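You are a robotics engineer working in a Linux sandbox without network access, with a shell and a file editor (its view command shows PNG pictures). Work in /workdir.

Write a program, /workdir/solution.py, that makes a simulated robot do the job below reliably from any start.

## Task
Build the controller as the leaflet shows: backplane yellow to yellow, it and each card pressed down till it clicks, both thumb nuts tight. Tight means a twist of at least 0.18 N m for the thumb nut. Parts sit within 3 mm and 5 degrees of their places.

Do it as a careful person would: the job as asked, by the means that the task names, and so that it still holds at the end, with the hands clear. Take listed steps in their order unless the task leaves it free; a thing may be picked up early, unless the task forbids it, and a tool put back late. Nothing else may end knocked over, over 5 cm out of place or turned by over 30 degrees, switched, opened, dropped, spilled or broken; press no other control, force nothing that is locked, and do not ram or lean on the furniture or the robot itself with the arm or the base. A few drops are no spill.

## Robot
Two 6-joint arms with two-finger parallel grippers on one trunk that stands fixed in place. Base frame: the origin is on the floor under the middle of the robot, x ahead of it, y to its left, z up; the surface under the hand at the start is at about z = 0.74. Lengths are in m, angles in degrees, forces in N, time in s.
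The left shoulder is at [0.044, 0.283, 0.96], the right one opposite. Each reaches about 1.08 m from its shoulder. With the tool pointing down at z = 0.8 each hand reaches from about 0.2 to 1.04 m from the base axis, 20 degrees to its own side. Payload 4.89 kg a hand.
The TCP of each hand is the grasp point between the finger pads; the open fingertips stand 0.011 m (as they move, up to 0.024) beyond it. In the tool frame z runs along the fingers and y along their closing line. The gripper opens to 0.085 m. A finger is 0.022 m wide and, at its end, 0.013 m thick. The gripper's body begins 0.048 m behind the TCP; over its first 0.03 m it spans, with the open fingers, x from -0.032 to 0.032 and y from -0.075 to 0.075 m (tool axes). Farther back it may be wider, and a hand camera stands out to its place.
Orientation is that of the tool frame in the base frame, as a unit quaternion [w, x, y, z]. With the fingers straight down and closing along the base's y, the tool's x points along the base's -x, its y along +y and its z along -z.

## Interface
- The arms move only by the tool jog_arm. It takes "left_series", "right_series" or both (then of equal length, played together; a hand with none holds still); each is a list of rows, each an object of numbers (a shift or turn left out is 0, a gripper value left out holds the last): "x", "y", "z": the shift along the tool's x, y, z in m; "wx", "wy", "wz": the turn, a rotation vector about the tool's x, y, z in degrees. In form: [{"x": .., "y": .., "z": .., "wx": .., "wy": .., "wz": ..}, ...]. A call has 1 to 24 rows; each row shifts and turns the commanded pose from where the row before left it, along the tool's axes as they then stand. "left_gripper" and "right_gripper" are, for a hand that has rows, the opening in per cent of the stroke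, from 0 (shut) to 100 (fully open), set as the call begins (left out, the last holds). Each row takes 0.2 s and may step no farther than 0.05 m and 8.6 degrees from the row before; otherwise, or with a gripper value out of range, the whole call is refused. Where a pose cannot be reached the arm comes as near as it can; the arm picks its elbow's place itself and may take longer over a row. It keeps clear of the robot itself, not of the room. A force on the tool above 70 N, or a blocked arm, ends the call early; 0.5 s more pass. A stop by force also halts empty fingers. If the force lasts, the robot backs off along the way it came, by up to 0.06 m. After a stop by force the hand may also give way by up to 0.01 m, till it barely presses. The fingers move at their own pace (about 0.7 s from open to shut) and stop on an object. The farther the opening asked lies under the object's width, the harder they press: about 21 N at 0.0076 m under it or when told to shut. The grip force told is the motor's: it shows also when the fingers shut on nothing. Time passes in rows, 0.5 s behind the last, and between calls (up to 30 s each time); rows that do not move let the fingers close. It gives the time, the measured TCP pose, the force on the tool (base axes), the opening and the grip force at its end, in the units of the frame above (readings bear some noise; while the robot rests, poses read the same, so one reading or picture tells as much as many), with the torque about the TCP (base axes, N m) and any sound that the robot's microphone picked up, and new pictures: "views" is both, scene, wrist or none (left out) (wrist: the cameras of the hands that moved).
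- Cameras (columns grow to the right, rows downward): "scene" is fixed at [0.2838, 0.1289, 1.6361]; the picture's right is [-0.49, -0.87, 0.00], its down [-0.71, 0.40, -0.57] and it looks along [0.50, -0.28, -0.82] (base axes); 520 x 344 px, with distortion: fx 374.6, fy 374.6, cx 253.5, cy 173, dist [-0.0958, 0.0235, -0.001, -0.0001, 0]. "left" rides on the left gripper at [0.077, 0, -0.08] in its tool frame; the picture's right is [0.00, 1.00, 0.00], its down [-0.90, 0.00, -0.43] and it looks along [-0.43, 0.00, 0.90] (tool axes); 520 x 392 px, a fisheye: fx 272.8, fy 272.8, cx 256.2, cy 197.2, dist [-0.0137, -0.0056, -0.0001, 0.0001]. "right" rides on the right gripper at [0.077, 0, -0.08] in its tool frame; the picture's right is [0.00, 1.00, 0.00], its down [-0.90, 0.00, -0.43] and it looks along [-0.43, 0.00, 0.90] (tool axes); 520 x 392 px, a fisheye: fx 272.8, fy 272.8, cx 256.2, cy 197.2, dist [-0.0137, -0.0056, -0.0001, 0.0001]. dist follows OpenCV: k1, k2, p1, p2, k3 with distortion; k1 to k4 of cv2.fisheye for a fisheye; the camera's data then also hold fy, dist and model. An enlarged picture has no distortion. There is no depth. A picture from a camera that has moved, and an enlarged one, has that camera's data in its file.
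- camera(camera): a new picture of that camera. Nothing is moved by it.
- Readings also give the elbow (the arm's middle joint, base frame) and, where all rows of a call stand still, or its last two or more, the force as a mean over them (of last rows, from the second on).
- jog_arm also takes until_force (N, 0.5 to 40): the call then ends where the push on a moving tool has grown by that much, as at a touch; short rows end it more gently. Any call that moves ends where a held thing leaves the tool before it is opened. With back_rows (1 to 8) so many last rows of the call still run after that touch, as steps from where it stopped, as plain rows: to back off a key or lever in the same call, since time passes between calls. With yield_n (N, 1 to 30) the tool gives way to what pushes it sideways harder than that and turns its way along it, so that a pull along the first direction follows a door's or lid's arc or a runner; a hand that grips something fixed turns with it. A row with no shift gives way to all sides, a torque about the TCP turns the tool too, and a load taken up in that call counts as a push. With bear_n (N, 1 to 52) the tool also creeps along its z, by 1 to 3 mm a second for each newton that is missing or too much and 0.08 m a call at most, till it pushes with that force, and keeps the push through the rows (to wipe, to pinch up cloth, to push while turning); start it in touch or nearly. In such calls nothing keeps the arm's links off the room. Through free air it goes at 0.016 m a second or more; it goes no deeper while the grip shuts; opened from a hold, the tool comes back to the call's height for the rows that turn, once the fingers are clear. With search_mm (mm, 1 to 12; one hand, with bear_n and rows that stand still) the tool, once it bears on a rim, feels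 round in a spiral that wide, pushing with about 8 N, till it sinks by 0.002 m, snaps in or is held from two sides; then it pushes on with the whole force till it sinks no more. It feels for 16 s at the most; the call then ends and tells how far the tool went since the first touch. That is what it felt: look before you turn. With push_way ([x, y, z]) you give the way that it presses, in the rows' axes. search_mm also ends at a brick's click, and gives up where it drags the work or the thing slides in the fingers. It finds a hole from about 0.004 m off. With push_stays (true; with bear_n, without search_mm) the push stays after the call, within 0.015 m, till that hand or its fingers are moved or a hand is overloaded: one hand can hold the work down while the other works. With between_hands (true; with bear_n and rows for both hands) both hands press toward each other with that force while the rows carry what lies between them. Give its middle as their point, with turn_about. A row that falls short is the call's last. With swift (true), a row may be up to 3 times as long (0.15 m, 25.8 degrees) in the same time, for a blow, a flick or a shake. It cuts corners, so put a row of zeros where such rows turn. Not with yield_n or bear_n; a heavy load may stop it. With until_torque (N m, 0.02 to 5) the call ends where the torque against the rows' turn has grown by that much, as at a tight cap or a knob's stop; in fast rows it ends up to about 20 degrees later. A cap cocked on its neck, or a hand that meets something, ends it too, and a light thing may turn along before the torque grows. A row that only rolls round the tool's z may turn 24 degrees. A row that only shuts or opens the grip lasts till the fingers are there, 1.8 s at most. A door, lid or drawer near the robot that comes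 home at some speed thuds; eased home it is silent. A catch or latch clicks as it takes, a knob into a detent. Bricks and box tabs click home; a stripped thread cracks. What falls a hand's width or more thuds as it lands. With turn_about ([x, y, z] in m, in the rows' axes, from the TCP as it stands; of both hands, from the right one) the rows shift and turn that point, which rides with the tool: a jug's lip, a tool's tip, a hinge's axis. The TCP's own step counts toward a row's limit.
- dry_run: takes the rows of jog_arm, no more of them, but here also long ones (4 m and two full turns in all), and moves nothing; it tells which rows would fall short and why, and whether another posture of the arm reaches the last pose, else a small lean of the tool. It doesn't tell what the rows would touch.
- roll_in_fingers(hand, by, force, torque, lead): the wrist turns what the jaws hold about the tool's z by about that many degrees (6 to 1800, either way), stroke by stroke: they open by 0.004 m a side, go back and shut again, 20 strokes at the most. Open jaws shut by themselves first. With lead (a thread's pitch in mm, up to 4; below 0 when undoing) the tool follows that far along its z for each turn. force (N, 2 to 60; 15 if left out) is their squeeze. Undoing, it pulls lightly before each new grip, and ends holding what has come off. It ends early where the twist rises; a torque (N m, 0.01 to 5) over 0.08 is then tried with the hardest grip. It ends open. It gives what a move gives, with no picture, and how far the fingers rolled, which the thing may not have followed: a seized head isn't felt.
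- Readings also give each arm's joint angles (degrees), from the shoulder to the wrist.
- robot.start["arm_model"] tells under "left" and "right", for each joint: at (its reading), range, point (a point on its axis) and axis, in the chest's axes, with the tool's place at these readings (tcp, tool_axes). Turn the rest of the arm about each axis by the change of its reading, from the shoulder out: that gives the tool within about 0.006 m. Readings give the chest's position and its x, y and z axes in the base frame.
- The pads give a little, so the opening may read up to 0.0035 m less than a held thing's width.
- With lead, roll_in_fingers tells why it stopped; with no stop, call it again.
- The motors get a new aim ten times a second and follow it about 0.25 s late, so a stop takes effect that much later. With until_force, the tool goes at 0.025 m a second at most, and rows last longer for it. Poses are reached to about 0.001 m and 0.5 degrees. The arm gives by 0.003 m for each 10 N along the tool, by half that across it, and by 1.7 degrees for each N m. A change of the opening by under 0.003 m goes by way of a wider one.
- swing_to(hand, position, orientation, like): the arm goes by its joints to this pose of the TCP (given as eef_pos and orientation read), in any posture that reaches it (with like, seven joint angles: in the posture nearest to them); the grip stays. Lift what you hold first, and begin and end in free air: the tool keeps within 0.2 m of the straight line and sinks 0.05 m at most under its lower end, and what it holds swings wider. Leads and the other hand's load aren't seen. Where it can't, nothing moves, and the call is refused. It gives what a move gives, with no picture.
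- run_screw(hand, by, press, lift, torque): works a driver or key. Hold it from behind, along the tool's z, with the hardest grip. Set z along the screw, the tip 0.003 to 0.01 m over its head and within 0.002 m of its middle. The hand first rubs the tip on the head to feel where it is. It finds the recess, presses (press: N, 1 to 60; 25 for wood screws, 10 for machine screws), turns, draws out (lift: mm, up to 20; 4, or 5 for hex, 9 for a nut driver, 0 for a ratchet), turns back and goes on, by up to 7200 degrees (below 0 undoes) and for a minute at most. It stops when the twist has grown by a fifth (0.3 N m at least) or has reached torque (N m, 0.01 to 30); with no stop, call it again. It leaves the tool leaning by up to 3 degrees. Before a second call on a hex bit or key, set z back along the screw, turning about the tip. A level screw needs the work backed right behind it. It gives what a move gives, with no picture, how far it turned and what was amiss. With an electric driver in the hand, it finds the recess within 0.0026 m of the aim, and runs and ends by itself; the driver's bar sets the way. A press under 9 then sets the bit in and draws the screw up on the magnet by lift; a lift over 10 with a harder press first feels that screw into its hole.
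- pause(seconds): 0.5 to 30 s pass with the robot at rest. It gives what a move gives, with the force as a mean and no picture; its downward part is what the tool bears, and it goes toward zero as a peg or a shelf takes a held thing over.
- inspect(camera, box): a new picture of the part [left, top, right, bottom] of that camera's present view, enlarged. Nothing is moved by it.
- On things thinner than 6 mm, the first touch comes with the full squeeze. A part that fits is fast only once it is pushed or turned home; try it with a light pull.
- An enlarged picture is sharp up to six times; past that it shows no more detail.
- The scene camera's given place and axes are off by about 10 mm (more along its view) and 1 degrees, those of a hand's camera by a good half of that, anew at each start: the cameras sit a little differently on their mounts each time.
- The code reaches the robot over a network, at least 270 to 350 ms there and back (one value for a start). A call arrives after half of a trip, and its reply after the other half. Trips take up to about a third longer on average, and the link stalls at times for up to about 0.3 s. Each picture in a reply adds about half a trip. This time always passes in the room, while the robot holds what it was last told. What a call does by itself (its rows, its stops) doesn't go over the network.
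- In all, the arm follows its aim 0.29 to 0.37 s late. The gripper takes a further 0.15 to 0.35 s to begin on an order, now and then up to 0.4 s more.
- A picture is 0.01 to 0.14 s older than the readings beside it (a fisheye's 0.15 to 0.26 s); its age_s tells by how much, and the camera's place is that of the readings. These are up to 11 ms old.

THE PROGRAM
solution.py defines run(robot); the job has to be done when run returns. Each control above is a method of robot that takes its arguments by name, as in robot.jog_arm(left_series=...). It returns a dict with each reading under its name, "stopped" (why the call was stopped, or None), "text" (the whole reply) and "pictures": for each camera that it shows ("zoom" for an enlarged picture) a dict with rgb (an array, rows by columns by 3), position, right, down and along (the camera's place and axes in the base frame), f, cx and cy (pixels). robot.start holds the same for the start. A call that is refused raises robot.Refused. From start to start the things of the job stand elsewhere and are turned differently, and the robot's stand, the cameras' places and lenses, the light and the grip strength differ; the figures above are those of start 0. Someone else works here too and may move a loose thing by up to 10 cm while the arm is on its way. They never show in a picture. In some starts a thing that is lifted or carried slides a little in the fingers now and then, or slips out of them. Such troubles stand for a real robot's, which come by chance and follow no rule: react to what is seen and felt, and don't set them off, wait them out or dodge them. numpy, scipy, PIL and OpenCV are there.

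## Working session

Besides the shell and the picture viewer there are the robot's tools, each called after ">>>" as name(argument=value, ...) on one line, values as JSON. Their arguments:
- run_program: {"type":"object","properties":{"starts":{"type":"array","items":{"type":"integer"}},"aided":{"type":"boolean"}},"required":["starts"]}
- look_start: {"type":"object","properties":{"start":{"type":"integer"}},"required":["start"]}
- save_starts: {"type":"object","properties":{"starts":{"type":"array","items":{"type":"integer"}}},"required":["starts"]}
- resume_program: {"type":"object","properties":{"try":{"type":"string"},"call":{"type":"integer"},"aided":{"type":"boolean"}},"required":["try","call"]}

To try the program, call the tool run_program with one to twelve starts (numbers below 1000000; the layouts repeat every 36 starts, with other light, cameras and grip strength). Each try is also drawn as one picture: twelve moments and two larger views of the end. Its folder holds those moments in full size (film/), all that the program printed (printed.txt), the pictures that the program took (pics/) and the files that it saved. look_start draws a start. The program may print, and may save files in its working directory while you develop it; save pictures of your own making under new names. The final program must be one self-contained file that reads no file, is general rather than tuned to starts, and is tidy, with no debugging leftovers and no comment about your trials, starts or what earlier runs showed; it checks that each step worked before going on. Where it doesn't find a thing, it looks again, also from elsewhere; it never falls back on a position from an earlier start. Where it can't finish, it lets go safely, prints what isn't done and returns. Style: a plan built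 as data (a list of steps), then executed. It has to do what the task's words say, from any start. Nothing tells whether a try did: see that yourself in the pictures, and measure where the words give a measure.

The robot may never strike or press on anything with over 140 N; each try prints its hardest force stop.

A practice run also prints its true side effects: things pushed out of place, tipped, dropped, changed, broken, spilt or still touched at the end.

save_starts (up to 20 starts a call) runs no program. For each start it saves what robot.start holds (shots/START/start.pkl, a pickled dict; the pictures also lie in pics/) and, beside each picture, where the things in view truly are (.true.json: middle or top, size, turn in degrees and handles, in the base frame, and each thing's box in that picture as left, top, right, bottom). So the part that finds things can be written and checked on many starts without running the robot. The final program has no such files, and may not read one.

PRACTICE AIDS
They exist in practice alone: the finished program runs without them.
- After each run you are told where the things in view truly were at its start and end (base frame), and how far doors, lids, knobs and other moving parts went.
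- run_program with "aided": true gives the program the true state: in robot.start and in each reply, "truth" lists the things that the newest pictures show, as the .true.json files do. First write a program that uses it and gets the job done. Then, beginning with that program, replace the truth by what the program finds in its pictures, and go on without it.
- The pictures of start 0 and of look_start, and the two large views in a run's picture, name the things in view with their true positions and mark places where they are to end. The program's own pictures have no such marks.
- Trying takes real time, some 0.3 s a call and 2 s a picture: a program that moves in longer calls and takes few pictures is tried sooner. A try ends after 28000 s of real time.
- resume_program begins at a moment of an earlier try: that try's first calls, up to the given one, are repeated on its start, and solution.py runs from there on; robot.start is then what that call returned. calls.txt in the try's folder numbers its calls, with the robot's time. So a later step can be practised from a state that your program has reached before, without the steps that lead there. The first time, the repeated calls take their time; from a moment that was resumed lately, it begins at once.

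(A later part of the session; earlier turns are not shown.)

View /workdir/v/a.png

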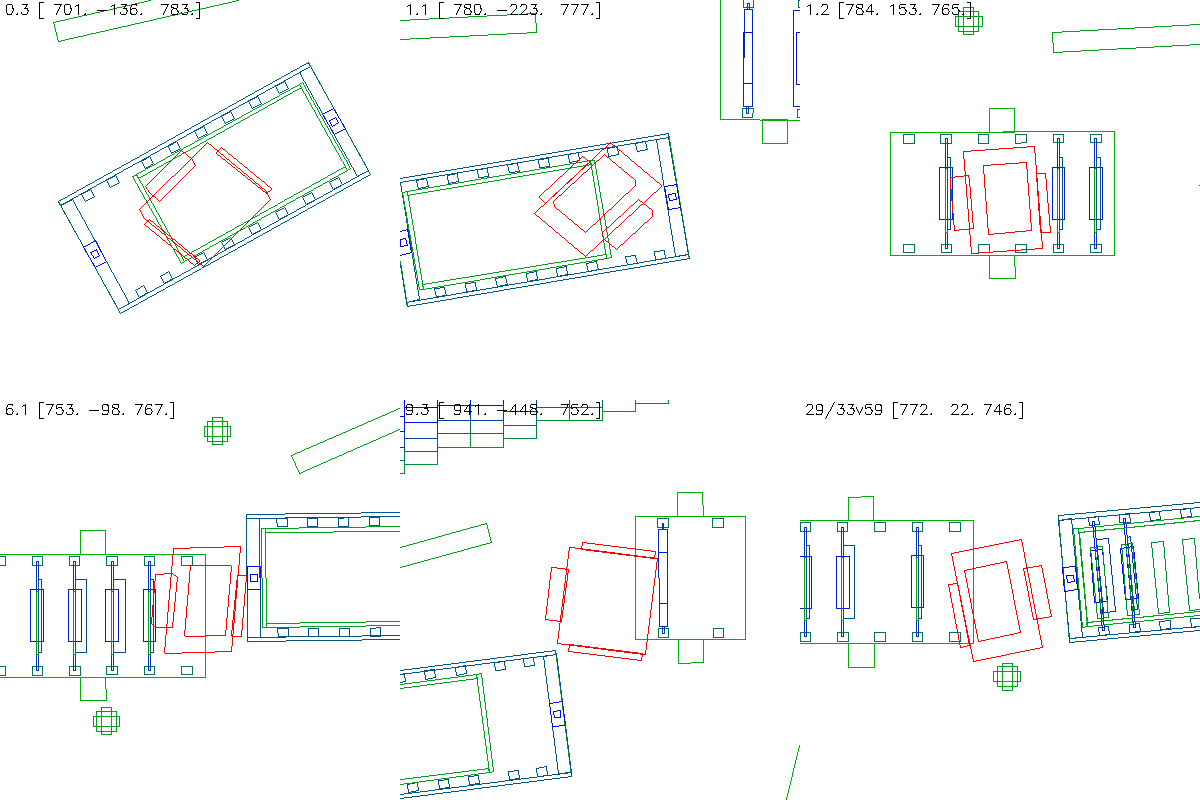

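>>> run_program(starts=[146,154,157,158,162,164,169,174,175,176,178,179], aided=true)

```text
start 146: the program ran to its end; ended at 1951 s after 750 calls; force stops 0; side effects: cc nut0 on the floor; picture: runs/030_start146/film.png
truly, at the start (base frame, m): card cage middle [0.923, -0.123, 0.799], turned 163.0 degrees; fan cassette middle [0.96, -0.355, 0.792], turned -90.0 degrees; air filter middle [0.96, -0.305, 0.792], turned -90.0 degrees; retaining bar middle [0.729, -0.056, 0.745], turned 91.0 degrees; backplane middle [0.85, -0.498, 0.746], turned -86.0 degrees; red plug-in card middle [0.84, 0.179, 0.788], turned -90.0 degrees; blue plug-in card middle [0.84, 0.284, 0.788], turned -90.0 degrees; white plug-in card middle [0.84, 0.114, 0.788], turned -90.0 degrees; green plug-in card middle [0.84, 0.25, 0.788], turned -90.0 degrees; green plug-in card middle [0.84, 0.148, 0.788], turned -90.0 degrees; yellow plug-in card middle [0.84, 0.214, 0.788], turned -90.0 degrees; thumb nut middle [0.944, 0.054, 0.747], turned -31.0 degrees; thumb nut middle [0.753, 0.265, 0.747], turned 88.0 degrees
truly, at the end (base frame, m): card cage middle [0.823, -0.245, 0.799], turned -135.0 degrees; fan cassette middle [0.769, -0.3, 0.795], turned -135.0 degrees; air filter middle [0.75, -0.318, 0.795], turned -135.0 degrees; retaining bar middle [0.823, -0.245, 0.847], turned -135.0 degrees; backplane middle [0.843, -0.225, 0.757], turned -135.0 degrees; red plug-in card middle [0.89, -0.177, 0.799], turned -135.0 degrees; blue plug-in card middle [0.873, -0.195, 0.799], turned -135.0 degrees; white plug-in card middle [0.853, -0.215, 0.799], turned -135.0 degrees; green plug-in card middle [0.814, -0.255, 0.799], turned -135.0 degrees; green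 plug-in card middle [0.833, -0.235, 0.799], turned -135.0 degrees; yellow plug-in card middle [0.792, -0.276, 0.799], turned -135.0 degrees; thumb nut middle [0.911, -0.157, 0.859], turned -132.0 degrees
Trouble: the cage lay elsewhere.
Trouble: the cage lay elsewhere.
Trouble: the thumb nut did not come tight.
Stopped: can't find the thumb nut.
Not done: thumb nut

start 154: the program ran to its end; ended at 1678 s after 585 calls; force stops 0; side effects: none; picture: runs/030_start154/film.png
truly, at the start (base frame, m): card cage middle [0.842, -0.106, 0.799], turned -90.0 degrees; fan cassette middle [0.96, -0.405, 0.792], turned -90.0 degrees; air filter middle [0.96, -0.355, 0.792], turned -90.0 degrees; retaining bar middle [1.028, -0.2, 0.745], turned -68.0 degrees; backplane middle [0.849, -0.522, 0.746], turned 9.0 degrees; red plug-in card middle [0.84, 0.129, 0.788], turned -90.0 degrees; blue plug-in card middle [0.84, 0.234, 0.788], turned -90.0 degrees; white plug-in card middle [0.84, 0.064, 0.788], turned -90.0 degrees; green plug-in card middle [0.84, 0.2, 0.788], turned -90.0 degrees; green plug-in card middle [0.84, 0.098, 0.788], turned -90.0 degrees; yellow plug-in card middle [0.84, 0.164, 0.788], turned -90.0 degrees; thumb nut middle [0.966, 0.165, 0.747], turned -54.0 degrees; thumb nut middle [0.733, 0.171, 0.747], turned -70.0 degrees
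truly, at the end (base frame, m): card cage middle [0.801, -0.194, 0.799], turned -84.0 degrees; fan cassette middle [0.809, -0.272, 0.795], turned -85.0 degrees; air filter middle [0.812, -0.298, 0.795], turned -84.0 degrees; retaining bar middle [0.801, -0.194, 0.847], turned 96.0 degrees; backplane middle [0.799, -0.166, 0.757], turned -84.0 degrees; red plug-in card middle [0.792, -0.1, 0.799], turned -84.0 degrees; blue plug-in card middle [0.794, -0.125, 0.799], turned -84.0 degrees; white plug-in card middle [0.797, -0.152, 0.799], turned -84.0 degrees; green plug-in card middle [0.803, -0.208, 0.799], turned -85.0 degrees; green plug-in card middle [0.8, -0.18, 0.799], turned -84.0 degrees; yellow plug-in card middle [0.806, -0.238, 0.799], turned -84.0 degrees; thumb nut middle [0.813, -0.318, 0.859], turned -22.0 degrees; thumb nut middle [0.789, -0.071, 0.859], turned 83.0 degrees
Trouble: the thumb nut lay elsewhere.
Trouble: the thumb nut lay elsewhere.
Trouble: the thumb nut lay elsewhere.
Trouble: the green card is not in its seat.
Trouble: the thumb nut lay elsewhere.
Trouble: the thumb nut lay elsewhere.
The controller is built.

start 157: the program ran to its end; ended at 1383 s after 488 calls; force stops 0; side effects: none; picture: runs/030_start157/film.png
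truly, at the start (base frame, m): card cage middle [0.789, -0.138, 0.799], turned -76.0 degrees; fan cassette middle [0.91, -0.405, 0.792], turned -90.0 degrees; air filter middle [0.91, -0.355, 0.792], turned -90.0 degrees; retaining bar middle [0.96, -0.074, 0.745], turned -90.0 degrees; backplane middle [0.821, -0.518, 0.746], turned -162.0 degrees; red plug-in card middle [0.79, 0.129, 0.788], turned -90.0 degrees; blue plug-in card middle [0.79, 0.234, 0.788], turned -90.0 degrees; white plug-in card middle [0.79, 0.064, 0.788], turned -90.0 degrees; green plug-in card middle [0.79, 0.2, 0.788], turned -90.0 degrees; green plug-in card middle [0.79, 0.098, 0.788], turned -90.0 degrees; yellow plug-in card middle [0.79, 0.164, 0.788], turned -90.0 degrees; thumb nut middle [0.668, 0.062, 0.747], turned -113.0 degrees; thumb nut middle [0.642, -0.006, 0.747], turned 134.0 degrees
truly, at the end (base frame, m): card cage middle [0.79, -0.137, 0.799], turned -76.0 degrees; fan cassette middle [0.809, -0.213, 0.795], turned -76.0 degrees; air filter middle [0.815, -0.238, 0.795], turned -76.0 degrees; retaining bar middle [0.789, -0.137, 0.847], turned 104.0 degrees; backplane middle [0.783, -0.11, 0.757], turned -76.0 degrees; red plug-in card middle [0.766, -0.045, 0.799], turned -76.0 degrees; blue plug-in card middle [0.773, -0.069, 0.799], turned -76.0 degrees; white plug-in card middle [0.779, -0.097, 0.799], turned -76.0 degrees; green plug-in card middle [0.793, -0.151, 0.799], turned -76.0 degrees; green plug-in card middle [0.786, -0.124, 0.799], turned -76.0 degrees; yellow plug-in card middle [0.8, -0.18, 0.799], turned -76.0 degrees; thumb nut middle [0.759, -0.017, 0.859], turned 149.0 degrees; thumb nut middle [0.82, -0.258, 0.859], turned -92.0 degrees
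Trouble: the part slipped out of the fingers.
Trouble: the thumb nut lay elsewhere.
The controller is built.

start 158: the program ran to its end; ended at 1139 s after 383 calls; force stops 0; side effects: none; picture: runs/030_start158/film.png
truly, at the start (base frame, m): card cage middle [0.821, -0.241, 0.799], turned -76.0 degrees; fan cassette middle [0.91, -0.505, 0.792], turned -90.0 degrees; air filter middle [0.91, -0.455, 0.792], turned -90.0 degrees; retaining bar middle [1.01, -0.252, 0.745], turned 98.0 degrees; backplane middle [0.733, -0.515, 0.746], turned 14.0 degrees; red plug-in card middle [0.79, 0.029, 0.788], turned -90.0 degrees; blue plug-in card middle [0.79, 0.134, 0.788], turned -90.0 degrees; white plug-in card middle [0.79, -0.036, 0.788], turned -90.0 degrees; green plug-in card middle [0.79, 0.1, 0.788], turned -90.0 degrees; green plug-in card middle [0.79, -0.002, 0.788], turned -90.0 degrees; yellow plug-in card middle [0.79, 0.064, 0.788], turned -90.0 degrees; thumb nut middle [0.683, -0.187, 0.747], turned 79.0 degrees; thumb nut middle [0.675, 0.154, 0.747], turned 146.0 degrees
truly, at the end (base frame, m): card cage middle [0.821, -0.24, 0.799], turned -76.0 degrees; fan cassette middle [0.84, -0.316, 0.795], turned -76.0 degrees; air filter middle [0.847, -0.341, 0.795], turned -76.0 degrees; retaining bar middle [0.82, -0.241, 0.847], turned 104.0 degrees; backplane middle [0.814, -0.213, 0.757], turned -76.0 degrees; red plug-in card middle [0.798, -0.148, 0.799], turned -76.0 degrees; blue plug-in card middle [0.804, -0.172, 0.799], turned -76.0 degrees; white plug-in card middle [0.811, -0.199, 0.799], turned -76.0 degrees; green plug-in card middle [0.818, -0.226, 0.799], turned -76.0 degrees; green plug-in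 card middle [0.824, -0.254, 0.799], turned -76.0 degrees; yellow plug-in card middle [0.832, -0.283, 0.799], turned -76.0 degrees; thumb nut middle [0.851, -0.36, 0.859], turned -124.0 degrees; thumb nut middle [0.791, -0.12, 0.859], turned -101.0 degrees; short blue capsule middle [0.784, 0.75, 0.825], turned 180.0 degrees
The controller is built.

start 162: the program ran to its end; ended at 1459 s after 497 calls; force stops 0; side effects: none; picture: runs/030_start162/film.png
truly, at the start (base frame, m): card cage middle [0.769, -0.129, 0.799], turned 87.0 degrees; fan cassette middle [0.91, -0.355, 0.792], turned -90.0 degrees; air filter middle [0.91, -0.305, 0.792], turned -90.0 degrees; retaining bar middle [0.915, 0.068, 0.745], turned 88.0 degrees; backplane middle [0.802, -0.49, 0.746], turned 179.0 degrees; red plug-in card middle [0.79, 0.179, 0.788], turned -90.0 degrees; blue plug-in card middle [0.79, 0.284, 0.788], turned -90.0 degrees; white plug-in card middle [0.79, 0.114, 0.788], turned -90.0 degrees; green plug-in card middle [0.79, 0.25, 0.788], turned -90.0 degrees; green plug-in card middle [0.79, 0.148, 0.788], turned -90.0 degrees; yellow plug-in card middle [0.79, 0.214, 0.788], turned -90.0 degrees; thumb nut middle [1.044, 0.209, 0.747], turned -26.0 degrees; thumb nut middle [0.841, 0.365, 0.747], turned -169.0 degrees
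truly, at the end (base frame, m): card cage middle [0.768, -0.13, 0.799], turned 86.0 degrees; fan cassette middle [0.774, -0.053, 0.795], turned 86.0 degrees; air filter middle [0.775, -0.027, 0.795], turned 86.0 degrees; retaining bar middle [0.768, -0.13, 0.847], turned 86.0 degrees; backplane middle [0.767, -0.158, 0.757], turned 86.0 degrees; red plug-in card middle [0.762, -0.225, 0.799], turned 86.0 degrees; blue plug-in card middle [0.764, -0.2, 0.799], turned 86.0 degrees; white plug-in card middle [0.766, -0.172, 0.799], turned 86.0 degrees; green plug-in card middle [0.769, -0.116, 0.799], turned 86.0 degrees; green plug-in card middle [0.768, -0.144, 0.799], turned 86.0 degrees; yellow plug-in card middle [0.771, -0.086, 0.799], turned 86.0 degrees; thumb nut middle [0.777, -0.007, 0.859], turned 96.0 degrees; thumb nut middle [0.76, -0.254, 0.859], turned -34.0 degrees
Trouble: the red card needs another grip.
The controller is built.

start 164: the program ran to its end; ended at 1442 s after 511 calls; force stops 0; side effects: none; picture: runs/030_start164/film.png
truly, at the start (base frame, m): card cage middle [0.841, -0.151, 0.799], turned -90.0 degrees; fan cassette middle [0.96, -0.455, 0.792], turned -90.0 degrees; air filter middle [0.96, -0.405, 0.792], turned -90.0 degrees; retaining bar middle [1.005, -0.098, 0.745], turned -72.0 degrees; backplane middle [0.771, -0.474, 0.746], turned 97.0 degrees; red plug-in card middle [0.84, 0.079, 0.788], turned -90.0 degrees; blue plug-in card middle [0.84, 0.184, 0.788], turned -90.0 degrees; white plug-in card middle [0.84, 0.014, 0.788], turned -90.0 degrees; green plug-in card middle [0.84, 0.15, 0.788], turned -90.0 degrees; green plug-in card middle [0.84, 0.048, 0.788], turned -90.0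 degrees; yellow plug-in card middle [0.84, 0.114, 0.788], turned -90.0 degrees; thumb nut middle [0.743, -0.025, 0.747], turned 54.0 degrees; thumb nut middle [0.748, -0.167, 0.747], turned 85.0 degrees
truly, at the end (base frame, m): card cage middle [0.785, -0.152, 0.799], turned -89.0 degrees; fan cassette middle [0.786, -0.23, 0.795], turned -89.0 degrees; air filter middle [0.786, -0.256, 0.795], turned -89.0 degrees; retaining bar middle [0.785, -0.152, 0.847], turned 91.0 degrees; backplane middle [0.784, -0.124, 0.757], turned -89.0 degrees; red plug-in card middle [0.784, -0.056, 0.799], turned -89.0 degrees; blue plug-in card middle [0.784, -0.082, 0.799], turned -89.0 degrees; white plug-in card middle [0.784, -0.11, 0.799], turned -89.0 degrees; green plug-in card middle [0.785, -0.166, 0.799], turned -89.0 degrees; green plug-in card middle [0.784, -0.138, 0.799], turned -89.0 degrees; yellow plug-in card middle [0.785, -0.196, 0.799], turned -89.0 degrees; thumb nut middle [0.786, -0.276, 0.859], turned -162.0 degrees; thumb nut middle [0.783, -0.028, 0.859], turned -86.0 degrees
Trouble: the retaining bar lay elsewhere.
The controller is built.

start 169: the program ran to its end; ended at 1163 s after 474 calls; force stops 0; side effects: none; picture: runs/030_start169/film.png
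truly, at the start (base frame, m): card cage middle [0.707, -0.12, 0.799], turned 95.0 degrees; fan cassette middle [0.86, -0.405, 0.792], turned -90.0 degrees; air filter middle [0.86, -0.355, 0.792], turned -90.0 degrees; retaining bar middle [0.956, -0.186, 0.745], turned 103.0 degrees; backplane middle [0.713, -0.398, 0.746], turned -60.0 degrees; red plug-in card middle [0.74, 0.129, 0.788], turned -90.0 degrees; blue plug-in card middle [0.74, 0.234, 0.788], turned -90.0 degrees; white plug-in card middle [0.74, 0.064, 0.788], turned -90.0 degrees; green plug-in card middle [0.74, 0.2, 0.788], turned -90.0 degrees; green plug-in card middle [0.74, 0.098, 0.788], turned -90.0 degrees; yellow plug-in card middle [0.74, 0.164, 0.788], turned -90.0 degrees; thumb nut middle [0.868, 0.014, 0.747], turned 128.0 degrees; thumb nut middle [0.848, 0.214, 0.747], turned -89.0 degrees
truly, at the end (base frame, m): card cage middle [0.707, -0.12, 0.799], turned 95.0 degrees; fan cassette middle [0.7, -0.042, 0.795], turned 95.0 degrees; air filter middle [0.698, -0.016, 0.795], turned 95.0 degrees; retaining bar middle [0.707, -0.12, 0.847], turned -85.0 degrees; backplane middle [0.709, -0.148, 0.757], turned 95.0 degrees; red plug-in card middle [0.715, -0.214, 0.799], turned 95.0 degrees; blue plug-in card middle [0.713, -0.189, 0.799], turned 95.0 degrees; white plug-in card middle [0.71, -0.162, 0.799], turned 95.0 degrees; green plug-in card middle [0.708, -0.134, 0.799], turned 95.0 degrees; green plug-in card middle [0.706, -0.106, 0.799], turned 95.0 degrees; yellow plug-in card middle [0.703, -0.075, 0.799], turned 95.0 degrees; thumb nut middle [0.868, 0.014, 0.747], turned 128.0 degrees; thumb nut middle [0.743, -0.227, 0.769], turned -169.0 degrees
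Trouble: the thumb nut lay elsewhere.
Trouble: the thumb nut lay elsewhere.
Trouble: the part slipped out of the fingers.
Trouble: the right arm was held up (stopped in row 1 (right hand): the held thing left the tool; the commanded pose is now the measured one).
Trouble: the thumb nut did not come tight.
Stopped: the next part is out of reach.
Not done: thumb nut, thumb nut

start 174: the program ran to its end; ended at 1576 s after 588 calls; force stops 0; side effects: none; picture: runs/030_start174/film.png
truly, at the start (base frame, m): card cage middle [0.888, -0.207, 0.799], turned -99.0 degrees; fan cassette middle [0.96, -0.505, 0.792], turned -90.0 degrees; air filter middle [0.96, -0.455, 0.792], turned -90.0 degrees; retaining bar middle [1.051, -0.219, 0.745], turned 97.0 degrees; backplane middle [0.804, -0.495, 0.746], turned -89.0 degrees; red plug-in card middle [0.84, 0.029, 0.788], turned -90.0 degrees; blue plug-in card middle [0.84, 0.134, 0.788], turned -90.0 degrees; white plug-in card middle [0.84, -0.036, 0.788], turned -90.0 degrees; green plug-in card middle [0.84, 0.1, 0.788], turned -90.0 degrees; green plug-in card middle [0.84, -0.002, 0.788], turned -90.0 degrees; yellow plug-in card middle [0.84, 0.064, 0.788], turned -90.0 degrees; thumb nut middle [1.053, 0.053, 0.747], turned 26.0 degrees; thumb nut middle [0.759, -0.171, 0.747], turned 112.0 degrees
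truly, at the end (base frame, m): card cage middle [0.787, -0.205, 0.799], turned -99.0 degrees; fan cassette middle [0.775, -0.282, 0.795], turned -99.0 degrees; air filter middle [0.771, -0.307, 0.795], turned -99.0 degrees; retaining bar middle [0.787, -0.205, 0.847], turned 81.0 degrees; backplane middle [0.791, -0.177, 0.757], turned -99.0 degrees; red plug-in card middle [0.801, -0.111, 0.799], turned -99.0 degrees; blue plug-in card middle [0.798, -0.135, 0.799], turned -99.0 degrees; white plug-in card middle [0.793, -0.163, 0.799], turned -99.0 degrees; green plug-in card middle [0.789, -0.191, 0.799], turned -99.0 degrees; green plug-in card middle [0.785, -0.218, 0.799], turned -99.0 degrees; yellow plug-in card middle [0.78, -0.248, 0.799], turned -99.0 degrees; thumb nut middle [0.806, -0.082, 0.859], turned -174.0 degrees; thumb nut middle [0.768, -0.327, 0.859], turned -83.0 degrees
Trouble: the thumb nut lay elsewhere.
Trouble: the thumb nut lay elsewhere.
Trouble: the thumb nut needs another grip.
Trouble: the thumb nut needs another grip.
Trouble: the thumb nut lay elsewhere.
Trouble: the thumb nut lay elsewhere.
Trouble: the thumb nut lay elsewhere.
Trouble: the thumb nut lay elsewhere.
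Trouble: the thumb nut lay elsewhere.
Trouble: the thumb nut lay elsewhere.
Trouble: the thumb nut lay elsewhere.
The controller is built.

start 175: the program ran to its end; ended at 1478 s after 511 calls; force stops 0; side effects: none; picture: runs/030_start175/film.png
truly, at the start (base frame, m): card cage middle [0.788, -0.278, 0.799], turned 88.0 degrees; fan cassette middle [0.91, -0.505, 0.792], turned -90.0 degrees; air filter middle [0.91, -0.455, 0.792], turned -90.0 degrees; retaining bar middle [0.964, -0.21, 0.745], turned 98.0 degrees; backplane middle [0.748, -0.606, 0.746], turned -109.0 degrees; red plug-in card middle [0.79, 0.029, 0.788], turned -90.0 degrees; blue plug-in card middle [0.79, 0.134, 0.788], turned -90.0 degrees; white plug-in card middle [0.79, -0.036, 0.788], turned -90.0 degrees; green plug-in card middle [0.79, 0.1, 0.788], turned -90.0 degrees; green plug-in card middle [0.79, -0.002, 0.788], turned -90.0 degrees; yellow plug-in card middle [0.79, 0.064, 0.788], turned -90.0 degrees; thumb nut middle [0.898, -0.189, 0.747], turned 155.0 degrees; thumb nut middle [0.69, 0.04, 0.747], turned -115.0 degrees
truly, at the end (base frame, m): card cage middle [0.789, -0.278, 0.799], turned 88.0 degrees; fan cassette middle [0.792, -0.2, 0.795], turned 88.0 degrees; air filter middle [0.793, -0.174, 0.795], turned 88.0 degrees; retaining bar middle [0.79, -0.277, 0.847], turned 88.0 degrees; backplane middle [0.788, -0.306, 0.757], turned 88.0 degrees; red plug-in card middle [0.785, -0.373, 0.799], turned 88.0 degrees; blue plug-in card middle [0.786, -0.348, 0.799], turned 88.0 degrees; white plug-in card middle [0.787, -0.32, 0.799], turned 88.0 degrees; green plug-in card middle [0.788, -0.292, 0.799], turned 88.0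 degrees; green plug-in card middle [0.789, -0.264, 0.799], turned 88.0 degrees; yellow plug-in card middle [0.791, -0.234, 0.799], turned 88.0 degrees; thumb nut middle [0.794, -0.154, 0.859], turned -29.0 degrees; thumb nut middle [0.784, -0.402, 0.859], turned 6.0 degrees; short blue capsule middle [0.784, 0.75, 0.825], turned 180.0 degrees
Trouble: the part slipped out of the fingers.
Trouble: the part slipped out of the fingers.
Trouble: the right arm was held up (stopped in row 1 (right hand): the held thing left the tool; the commanded pose is now the measured one).
The controller is built.

start 176: the program ran to its end; ended at 1551 s after 541 calls; force stops 0; side effects: none; picture: runs/030_start176/film.png
truly, at the start (base frame, m): card cage middle [0.815, -0.286, 0.799], turned 84.0 degrees; fan cassette middle [0.91, -0.555, 0.792], turned -90.0 degrees; air filter middle [0.91, -0.505, 0.792], turned -90.0 degrees; retaining bar middle [0.962, -0.18, 0.745], turned 97.0 degrees; backplane middle [0.741, -0.584, 0.746], turned -115.0 degrees; red plug-in card middle [0.79, -0.021, 0.788], turned -90.0 degrees; blue plug-in card middle [0.79, 0.084, 0.788], turned -90.0 degrees; white plug-in card middle [0.79, -0.086, 0.788], turned -90.0 degrees; green plug-in card middle [0.79, 0.05, 0.788], turned -90.0 degrees; green plug-in card middle [0.79, -0.052, 0.788], turned -90.0 degrees; yellow plug-in card middle [0.79, 0.014, 0.788], turned -90.0 degrees; thumb nut middle [0.897, 0.082, 0.747], turned 35.0 degrees; thumb nut middle [0.889, -0.097, 0.747], turned 46.0 degrees
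truly, at the end (base frame, m): card cage middle [0.815, -0.285, 0.799], turned 84.0 degrees; fan cassette middle [0.823, -0.207, 0.795], turned 84.0 degrees; air filter middle [0.826, -0.182, 0.795], turned 84.0 degrees; retaining bar middle [0.816, -0.285, 0.847], turned -96.0 degrees; backplane middle [0.812, -0.313, 0.757], turned 84.0 degrees; red plug-in card middle [0.805, -0.38, 0.799], turned 84.0 degrees; blue plug-in card middle [0.807, -0.355, 0.799], turned 84.0 degrees; white plug-in card middle [0.811, -0.327, 0.799], turned 84.0 degrees; green plug-in card middle [0.814, -0.299, 0.799], turned 84.0 degrees; green plug-in card middle [0.817, -0.271, 0.799], turned 84.0 degrees; yellow plug-in card middle [0.82, -0.241, 0.799], turned 84.0 degrees; thumb nut middle [0.802, -0.408, 0.859], turned -105.0 degrees; thumb nut middle [0.829, -0.162, 0.859], turned -12.0 degrees; short blue capsule middle [0.784, 0.7, 0.825], turned 180.0 degrees
Trouble: the part slipped out of the fingers.
The controller is built.

start 178: the program ran to its end; ended at 1294 s after 451 calls; force stops 0; side effects: none; picture: runs/030_start178/film.png
truly, at the start (base frame, m): card cage middle [0.868, -0.298, 0.799], turned -96.0 degrees; fan cassette middle [0.96, -0.555, 0.792], turned -90.0 degrees; air filter middle [0.96, -0.505, 0.792], turned -90.0 degrees; retaining bar middle [1.015, -0.224, 0.745], turned -93.0 degrees; backplane middle [0.798, -0.561, 0.746], turned -109.0 degrees; red plug-in card middle [0.84, -0.021, 0.788], turned -90.0 degrees; blue plug-in card middle [0.84, 0.084, 0.788], turned -90.0 degrees; white plug-in card middle [0.84, -0.086, 0.788], turned -90.0 degrees; green plug-in card middle [0.84, 0.05, 0.788],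 turned -90.0 degrees; green plug-in card middle [0.84, -0.052, 0.788], turned -90.0 degrees; yellow plug-in card middle [0.84, 0.014, 0.788], turned -90.0 degrees; thumb nut middle [0.95, 0.035, 0.747], turned -64.0 degrees; thumb nut middle [0.732, -0.17, 0.747], turned 113.0 degrees
truly, at the end (base frame, m): card cage middle [0.848, -0.298, 0.799], turned -95.0 degrees; fan cassette middle [0.841, -0.376, 0.795], turned -95.0 degrees; air filter middle [0.838, -0.402, 0.795], turned -95.0 degrees; retaining bar middle [0.847, -0.297, 0.847], turned -95.0 degrees; backplane middle [0.851, -0.27, 0.757], turned -95.0 degrees; red plug-in card middle [0.857, -0.203, 0.799], turned -95.0 degrees; blue plug-in card middle [0.854, -0.228, 0.799], turned -96.0 degrees; white plug-in card middle [0.852, -0.256, 0.799], turned -95.0 degrees; green plug-in card middle [0.849, -0.284, 0.799], turned -95.0 degrees; green plug-in card middle [0.847, -0.312, 0.799], turned -95.0 degrees; yellow plug-in card middle [0.844, -0.342, 0.799], turned -95.0 degrees; thumb nut middle [0.837, -0.421, 0.859], turned 55.0 degrees; thumb nut middle [0.859, -0.174, 0.859], turned -93.0 degrees; short blue capsule middle [0.834, 0.7, 0.825], turned -180.0 degrees
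Trouble: the part slipped out of the fingers.
The controller is built.

start 179: the program ran to its end; ended at 1453 s after 485 calls; force stops 0; side effects: none; picture: runs/030_start179/film.png
truly, at the start (base frame, m): card cage middle [0.799, -0.206, 0.799], turned -173.0 degrees; fan cassette middle [0.91, -0.455, 0.792], turned -90.0 degrees; air filter middle [0.91, -0.405, 0.792], turned -90.0 degrees; retaining bar middle [0.996, -0.199, 0.745], turned 93.0 degrees; backplane middle [0.739, -0.465, 0.746], turned 153.0 degrees; red plug-in card middle [0.79, 0.079, 0.788], turned -90.0 degrees; blue plug-in card middle [0.79, 0.184, 0.788], turned -90.0 degrees; white plug-in card middle [0.79, 0.014, 0.788], turned -90.0 degrees; green plug-in card middle [0.79, 0.15, 0.788], turned -90.0 degrees; green plug-in card middle [0.79, 0.048, 0.788], turned -90.0 degrees; yellow plug-in card middle [0.79, 0.114, 0.788], turned -90.0 degrees; thumb nut middle [0.731, -0.093, 0.747], turned -72.0 degrees; thumb nut middle [0.907, 0.253, 0.747], turned -16.0 degrees
truly, at the end (base frame, m): card cage middle [0.799, -0.283, 0.799], turned -174.0 degrees; fan cassette middle [0.722, -0.292, 0.795], turned -174.0 degrees; air filter middle [0.696, -0.294, 0.795], turned -174.0 degrees; retaining bar middle [0.798, -0.283, 0.847], turned 6.0 degrees; backplane middle [0.827, -0.28, 0.757], turned -173.0 degrees; red plug-in card middle [0.893, -0.272, 0.799], turned -174.0 degrees; blue plug-in card middle [0.868, -0.275, 0.799], turned -174.0 degrees; white plug-in card middle [0.84, -0.278, 0.799], turned -174.0 degrees; green plug-in card middle [0.813, -0.281, 0.799], turned -174.0 degrees; green plug-in card middle [0.785, -0.285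, 0.799], turned -174.0 degrees; yellow plug-in card middle [0.755, -0.288, 0.799], turned -174.0 degrees; thumb nut middle [0.922, -0.269, 0.859], turned 55.0 degrees; thumb nut middle [0.675, -0.297, 0.859], turned 118.0 degrees
Trouble: the part slipped out of the fingers.
The controller is built.
```

```bash
cd /workdir && cat dev/sum.py | head -40; grep -n "" runs/030_start146/log.txt | sed -n '/retaining bar right\|install retaining/,$p' | cut -c1-220 | tail -70
```

```text
import sys,glob,re
# sum.py runprefix [pattern]
for f in sorted(glob.glob(f'/workdir/runs/{sys.argv[1]}*/log.txt'),key=lambda f:int(re.search(r'start(\d+)',f).group(1))):
    out=[];L=open(f).read().split('\n');full=len(sys.argv)>2
    for l in L:
        m=re.match(r'\[(\d+) (\d+)s v(-?\d+)\] (.*)',l)
        if not m:
            if 'Error' in l: out.append(l)
            continue
        c,t,v,x=m.groups();x=x.strip()
        sh=lambda s:s.replace(' card','').replace('thumb ','').replace('retaining ','').replace(' cassette','').replace('air ','')
        if x.startswith('== install'): out.append(sh(re.match(r'== install (.*?) (left|right)',x).group(1))[:3]+('*' if 'rescue' in x else ''))
        elif x.startswith('== none'): out.append('NONE')
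        elif x.startswith('=='): out.append(sh('-'.join(re.match(r'== (\w+) (.*?) (left|right)',x).groups()[:2])))
        elif x.startswith('DROP'): out.append(f'\n   DROP@v{v}')
        elif x.startswith('confirm'):
            k=re.search(r'(True|False) .* tilt (\d+) holder (.*?) (?:err \[(.*?)\] yaw (\S+) tilt (\d+))? ?\d+s',x);e=k.group(4)
            e=f' e{sum(float(a)**2 for a in e.split())**.5:.0f} t{k.group(2)}/{k.group(6)}' if e else ' e?'
            out.append(f"<v{v} {'ok' if k.group(1)=='True' else 'no'}{e}{'' if k.group(3)=='None' else ' '+k.group(3).split()[-1]}>")
        elif x.startswith('>> Trouble'): out.append('['+sh(x[12:-1]).replace('the part slipped out of the fingers','slip').replace('the ','')[:45]+']')
        elif x.startswith(('>> Stopped','>> The con','CAPPED','CAUGHT','WINDOW')): out.append(x+f' {t}s')
        elif x.startswith('>> Not'): out.append(x[:60])
        elif x.startswith('strays'): out.append('strays')
        elif 'pop' in x: out.append('POP')
        elif x.startswith('down at') and float(x.split()[-1])>20: out.append('^')
    print(f.split('/')[-2],' '.join(out))
222:[497 1139s v61]   fit thumb nut  [ 0.9 -0.6 -0.  -0.   0.  -0. ] sup 0.67 col 0.92 err [ 1.7  0.4 -0.2] yaw -88.0 tilt 0
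223:[501 1149s v62]   fit thumb nut  [-1.3  0.3  0.  -0.  -0.   0. ] sup 0.89 col 0.98 err [ 0.4  0.7 -0.2] yaw -88.0 tilt 0
224:[504 1156s v62]   grip 0 Ft [-0.1  0.2 -0.1] M [ 0.9  0.3 -1. ] w 26.7
225:[508 1163s v63]   fit cage  [ 0.2 -0.9  0.   0.  -0.  -0. ] sup 0.84 col 1.00 err [0.3 0.7 0.3] yaw 0.0 tilt 0
226:[508 1163s v63]   fit thumb nut HELD [ 0.8  0.3  0.8 -0.1  0.1  0. ] sup 0.88 col 0.99 err [0.6 0.1 1.6] yaw -88.0 tilt 0
227:[510 1168s v63]   touch 6.4 short F [-1.   0.1 -0.2]
228:[516 1179s v63]   ease False Ft [-0.5 -0.1 -8. ] M [8.9 1.8 3. ] w 26.7
229:[516 1179s v63]   down at 0.0
230:[518 1244s v63]    ! fingers rolled: 1050.0
231:[519 1307s v63]    ! fingers rolled: 900.0
232:[520 1331s v63]    ! fingers rolled: 39.0 stopped: the twist at the wrist rose to the torque asked for
233:[521 1332s v63]   grip 40 Ft [ 0.7 -0.3  0.1] M [ 1.4 -0.3 -2. ] w 40.4
234:[522 1334s v63] == install thumb nut right lean 0 w 27 from [786. -66. 740.] yaw 0 tilt 0 to [ 736. -332.  858.] yaw -15 tilt 0 (0s)
235:[525 1339s v64]   fit thumb nut  [-1.3 -0.1 -0.  -0.   0.  -0. ] sup 0.68 col 1.00 err [-0.2 -0.1 -0.2] yaw 31.0 tilt 0
236:[529 1348s v65]   fit thumb nut  [ 0.9  0.2  0.   0.  -0.   0. ] sup 0.86 col 0.98 err [ 0.7  0.  -0.2] yaw 31.0 tilt 0
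237:[532 1356s v65]   grip 0 Ft [ 0.   0.2 -0.1] M [ 0.3 -0.9  0. ] w 26.5
238:[537 1365s v66]   fit cage  [-1.4  0.6  0.  -0.  -0.   0.1] sup 0.81 col 0.00 err [1.8 1.3 0.3] yaw 0.2 tilt 0
239:[537 1365s v66]   fit thumb nut HELD [-2.9 -0.9  3.1 -0.9  2.4 -0. ] sup 0.87 col 0.99 err [-2.1  0.9  2.9] yaw 30.0 tilt 1
240:[539 1371s v66]   touch 8.6 short F [1.  0.3 0.3]
241:[545 1381s v66]   ease True Ft [ 0.8  0.1 -7.9] M [-3.9 10.7  2.2] w 26.5
242:[546 1383s v66]   touch 8.1 short F [0.1 0.2 0.9]
243:[551 1392s v66]   ease False Ft [ 0.6  0.2 -9.1] M [-2.7  7.8  0.1] w 26.5
244:[551 1392s v66]   down at 2.6
245:[553 1426s v66]    ! heard: thud, thud, thud fingers rolled: 340.0 stopped: the grip shut on nothing
246:[554 1428s v66]   grip 40 Ft [-0.1  0.7  0.7] M [ 2.3 -1.  -6.1] w 40.1
247:[555 1430s v66] >> Trouble: the thumb nut did not come tight.
248:[565 1445s v71]     ranked [(0.79, 74), (0.79, 104), (0.78, 140), (0.77, 71), (0.77, 115)] 9s
249:[565 1445s v71]     ranked [(0.81, 70), (0.79, 73), (0.78, 103), (0.76, 71), (0.76, 74)] 5s
250:[565 1445s v71]   guesses thumb nut at [ 737.3 -331.7  790. ]: ['[ 754. -276.  848.] yaw 112 tilt 70', '[ 774. -258.  855.] yaw 107 tilt 104'] 30s
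251:[575 1490s v76]     ranked [(0.63, 67), (0.61, 67), (0.6, 69), (0.58, 65), (0.57, 77)] 2s
252:[575 1490s v76]   confirm thumb nut False [ 758. -272.  850.] yaw 109 tilt 67 holder None err [-149.1 -110.2   -6.1] yaw 61.5 tilt 0 2s
253:[585 1507s v81]     ranked [(0.68, 103), (0.68, 76), (0.68, 103), (0.68, 79), (0.67, 102)] 2s
254:[585 1507s v81]   confirm thumb nut False [ 774. -254.  849.] yaw 109 tilt 103 holder None err [-142.4 -101.7  -11.4] yaw 61.1 tilt 0 2s
255:[594 1525s v85]   strays [array([1145.9, -186.4,  740. ]), array([1136.8,   39.4,  740. ]), array([1110.1, -133.2,  740. ])]
256:[605 1549s v90]     ranked [(0.68, 122), (0.65, 120), (0.62, 122), (0.58, 92), (0.58, 122)] 4s
257:[605 1549s v90]     ranked [(0.66, 121), (0.56, 124), (0.5, 58), (0.48, 133), (0.47, 122)] 6s
258:[605 1549s v90]   guesses thumb nut at [1145.9 -186.4  790. ]: ['[1134. -205.  784.] yaw 97 tilt 122'] 25s
259:[615 1590s v95]     ranked [(0.6, 119), (0.53, 124), (0.49, 124), (0.47, 57), (0.46, 121)] 1s
260:[615 1590s v95]   confirm thumb nut False [1134. -204.  782.] yaw 99 tilt 119 holder None err [220.7 -53.  -79.9] yaw 50.7 tilt 0 1s
261:[626 1616s v100]     ranked [(0.59, 83), (0.54, 79), (0.52, 54), (0.52, 53), (0.49, 51)] 4s
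262:[626 1616s v100]     ranked [(0.59, 83), (0.57, 83), (0.56, 125), (0.55, 82), (0.51, 97)] 5s
263:[626 1616s v100]   guesses thumb nut at [1136.8   39.4  790. ]: ['[1108.    8.  751.] yaw 161 tilt 83', '[1103.  -20.  755.] yaw 31 tilt 125'] 23s
264:[636 1656s v105]     ranked [(0.47, 83), (0.44, 84), (0.41, 84), (0.39, 84), (0.32, 95)] 1s
265:[636 1656s v105]   confirm thumb nut False [1103.   10.  751.] yaw 163 tilt 83 holder None err [ 191.3  159.9 -107. ] yaw -64.8 tilt 0 1s
266:[646 1675s v110]     ranked [(0.37, 132), (0.34, 133), (0.32, 59), (0.32, 131), (0.28, 131)] 1s
267:[646 1675s v110]   confirm thumb nut False [1104.  -22.  754.] yaw 28 tilt 132 holder None err [ 188.2  134.3 -109.3] yaw -20.5 tilt 0 1s
268:[657 1700s v115]     ranked [(0.67, 119), (0.63, 140), (0.59, 103), (0.57, 102), (0.57, 111)] 4s
269:[657 1700s v115]     ranked [(0.64, 140), (0.64, 140), (0.62, 140), (0.62, 119), (0.6, 120)] 6s
270:[657 1700s v115]   guesses thumb nut at [1110.1 -133.2  790. ]: ['[1134. -205.  784.] yaw 138 tilt 119', '[1171.  -68.  869.] yaw 46 tilt 140'] 24s
271:[667 1740s v120]     ranked [(0.54, 119), (0.47, 119), (0.46, 117), (0.45, 123), (0.41, 60)] 2s
272:[667 1740s v120]   confirm thumb nut False [1138. -206.  783.] yaw 137 tilt 119 holder None err [224.9 -54.9 -79. ] yaw 88.7 tilt 0 2s
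273:[677 1760s v125]     ranked [(0.63, 140), (0.54, 141), (0.52, 39), (0.51, 140), (0.48, 138)] 1s
274:[677 1760s v125]   confirm thumb nut False [1174.  -64.  865.] yaw 46 tilt 140 holder None err [261.7  88.3   1. ] yaw -1.8 tilt 0 1s
275:[689 1790s v130]   strays [array([1145.2, -189.7,  740. ]), array([1110.2, -133. ,  740. ])]
276:[699 1810s v135]     ranked [(0.63, 124), (0.6, 93), (0.58, 70), (0.57, 124), (0.56, 101)] 4s
277:[699 1810s v135]     ranked [(0.63, 125), (0.57, 123), (0.56, 122), (0.54, 122), (0.52, 54)] 3s
278:[699 1810s v135]   guesses thumb nut at [1145.2 -189.7  790. ]: ['[1138. -204.  779.] yaw 160 tilt 125'] 21s
279:[709 1848s v140]     ranked [(0.55, 124), (0.52, 122), (0.51, 124), (0.46, 122), (0.39, 55)] 1s
280:[709 1848s v140]   confirm thumb nut False [1135. -204.  780.] yaw 161 tilt 124 holder None err [223.8 -52.8 -82.4] yaw -67.0 tilt 0 1s
281:[719 1865s v145]     ranked [(0.61, 140), (0.6, 65), (0.59, 139), (0.59, 35), (0.58, 102)] 4s
282:[719 1865s v145]     ranked [(0.64, 124), (0.61, 138), (0.6, 139), (0.59, 35), (0.56, 119)] 6s
283:[719 1865s v145]   guesses thumb nut at [1110.2 -133.   790. ]: ['[1139.  -62.  766.] yaw 60 tilt 124', '[1174.  -69.  866.] yaw -1 tilt 138', '[1129. -214.  778.] yaw 150 tilt 35'] 25s
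284:[729 1907s v150]     ranked [(0.53, 120), (0.47, 125), (0.4, 121), (0.36, 120), (0.33, 59)] 2s
285:[729 1907s v150]   confirm thumb nut False [1143.  -64.  760.] yaw 64 tilt 120 holder None err [ 226.5   94.7 -102.1] yaw 16.1 tilt 0 2s
286:[739 1926s v155]     ranked [(0.67, 138), (0.58, 139), (0.57, 138), (0.56, 137), (0.51, 42)] 1s
287:[739 1926s v155]   confirm thumb nut False [1176.  -67.  865.] yaw -1 tilt 138 holder None err [263.5  85.9   0.6] yaw -49.3 tilt 0 1s
288:[749 1944s v160]     ranked [(0.48, 37), (0.47, 147), (0.47, 36), (0.46, 146), (0.44, 32)] 1s
289:[749 1944s v160]   confirm thumb nut False [1131. -211.  775.] yaw 149 tilt 37 holder None err [221.9 -50.2 -78.8] yaw -79.1 tilt 0 1s
290:[749 1944s v160] >> Stopped: can't find the thumb nut.
291:[750 1951s v160] >> Not done: thumb nut
```

```bash
cd /workdir && sed -n '/install retaining/,$p' runs/030_start169/log.txt | cut -c1-220 | tail -90
```

```text
[351 839s v47] == install retaining bar right lean 0 w 18 from [ 858. -228.  740.] yaw -140 tilt 0 to [ 707. -119.  842.] yaw -85 tilt 0 (0s)
[354 846s v48]   fit retaining bar  [ 1.4 -0.2 -0.  -0.  -0.  -0.1] sup 0.93 col 0.99 err [-1.3 -0.7 -0.2] yaw -0.1 tilt 0
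[358 856s v49]   fit retaining bar  [-1.6  0.3 -0.  -0.   0.   0. ] sup 0.96 col 0.97 err [ 0.2  0.1 -0.2] yaw -0.1 tilt 0
[361 864s v49]   grip 0 Ft [ 1.   1.5 -3. ] M [ 2.2 16.1 -0. ] w 17.9
[363 868s v49] >> Trouble: the part slipped out of the fingers.
[364 868s v49]    ! stopped in row 1 (right hand): the held thing left the tool; the commanded pose is now the measured one
[364 868s v49] >> Trouble: the right arm was held up (stopped in row 1 (right hand): the held thing left the tool; the commanded pose is now the measured one).
[375 886s v54]     ranked [(1.28, 179), (1.27, 179), (1.26, 177), (1.26, 177), (1.25, 177)] 7s
[375 886s v54]     ranked [(1.26, 177), (1.26, 177), (1.25, 177), (1.25, 177), (1.25, 177)] 14s
[375 886s v54]   guesses retaining bar at [ 857.3 -226.1  790. ]: ['[ 855. -228.  749.] yaw 40 tilt 179', '[ 906. -185.  750.] yaw -140 tilt 177', '[1017. -209.  746.] yaw -90 tilt 48'] 39s
[385 932s v59]     ranked [(1.13, 173), (1.13, 173), (1.13, 171), (1.13, 9), (1.13, 172)] 4s
[385 932s v59]   confirm retaining bar True [ 856. -229.  742.] yaw -140 tilt 7 holder None err [-1.  -0.7  1.9] yaw -0.0 tilt 0 4s
[385 932s v59] == install retaining bar right lean 12 w 18 from [ 856. -229.  742.] yaw -140 tilt 7 to [ 705. -119.  842.] yaw -85 tilt 0 (0s) rescue
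[391 952s v60]   touch 3.3 short F [-0.8 -0.6  0.9]
[392 954s v60]   grip 0 Ft [-0.   0.3 -0.1] M [-4.2 10.1 -4. ] w 18.4
[397 962s v61]   fit cage  [-2. -1.  0. -0.  0.  0.] sup 0.93 col 0.98 err [-0.7 -0.8  0.3] yaw 0.1 tilt 0
[397 962s v61]   fit retaining bar HELD [ 0.3  0.3  0.2  0.  -0.4 -0.4] sup 0.88 col 0.30 err [-1.4 -1.3 -0.9] yaw 0.7 tilt 6
[401 974s v61]   touch 7.1 short F [ 0.   0.1 -0.6]
[407 984s v61]   ease False Ft [ 1.6  0.9 -7.9] M [ 0.8  7.1 -2.9] w 18.4
[407 984s v61]   down at 0.8
[408 987s v61]   grip 28 Ft [-0.8 -0.3  0.4] M [-0.1  1.  -0. ] w 28.5
[409 989s v61] == install thumb nut right lean 0 w 27 from [822. -48. 740.] yaw -120 tilt 0 to [ 717. -244.  858.] yaw -85 tilt 0 (0s)
[412 996s v62]   fit thumb nut  [-0.2 -1.3  0.  -0.   0.   0. ] sup 0.53 col 0.97 err [-1.2  0.8 -0.2] yaw 89.0 tilt 0
[416 1006s v63]   fit thumb nut  [-0.3  1.1  0.  -0.   0.  -0. ] sup 0.75 col 0.96 err [-0.1  0.4 -0.2] yaw 89.0 tilt 0
[419 1014s v63]   grip 0 Ft [-0.4  0.5 -0.3] M [-6.5  1.6 -0. ] w 26.4
[424 1023s v64]   fit cage  [ 3.5 -0.4  0.   0.  -0.1  0.1] sup 0.77 col 1.00 err [-0.6  2.6  0.3] yaw 0.2 tilt 0
[424 1023s v64]   fit thumb nut HELD [-0.6 -2.9  2.9 -2.4  0.4 -0. ] sup 0.93 col 0.99 err [-2.4 -1.   1.7] yaw 88.0 tilt 1
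[426 1028s v64]   touch 9.8 short F [ 0.6 -0.9  0.5]
[431 1037s v64]   ease False Ft [ 1.6 -0.5 -8.5] M [4.7 7.6 0.8] w 26.4
[431 1037s v64]   down at 4.4
[434 1040s v65]   fit cage  [-1.5 -0.7  0.   0.  -0.  -0.2] sup 0.74 col 0.99 err [0.2 1.2 0.3] yaw -0.0 tilt 0
[434 1040s v65]   fit thumb nut HELD [ 0.1  0.3 -0.3  0.3 -0.1 -0. ] sup 0.93 col 0.98 err [-1.   0.1  3.5] yaw 88.2 tilt 3
[436 1045s v65]   touch 9.0 short F [ 0.2  0.1 -0.4]
[442 1056s v65]   ease True Ft [ 1.6  0.6 -7.9] M [ 0.2  4.  -3. ] w 26.4
[443 1057s v65]   touch 9.3 short F [0.3 0.5 1.1]
[449 1068s v65]   ease False Ft [ 1.7 -0.4 -8.4] M [-0.4  8.1 -2. ] w 26.4
[449 1068s v65]   down at 2.7
[451 1091s v65]    ! fingers rolled: 140.0 stopped: the grip shut on nothing
[452 1093s v65]   grip 40 Ft [-0.7 -0.5  0.3] M [ 4.1  2.9 -1.2] w 39.8
[453 1095s v65] >> Trouble: the thumb nut did not come tight.
[463 1110s v70]     ranked [(1.05, 87), (1.02, 86), (0.99, 88), (0.99, 88), (0.99, 88)] 8s
[463 1110s v70]     ranked [(1.07, 93), (1.05, 87), (1.05, 87), (1.04, 86), (1.03, 86)] 7s
[463 1110s v70]   guesses thumb nut at [ 717.9 -242.3  790. ]: ['[ 729. -238.  784.] yaw 8 tilt 93', '[ 753. -248.  805.] yaw -178 tilt 88', '[ 692. -226.  802.] yaw 139 tilt 71'] 30s
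[473 1156s v75]     ranked [(1.03, 92), (0.99, 93), (0.98, 86), (0.96, 93), (0.91, 94)] 2s
[473 1156s v75]   confirm thumb nut True [ 722. -239.  783.] yaw 2 tilt 92 holder None err [-20.8  -5.   13.9] yaw -9.4 tilt 84 2s
[473 1156s v75] == none (1s) rescue
[473 1156s v75] == none (1s)
[473 1156s v75] >> Stopped: the next part is out of reach.
[474 1163s v75] >> Not done: thumb nut, thumb nut
```

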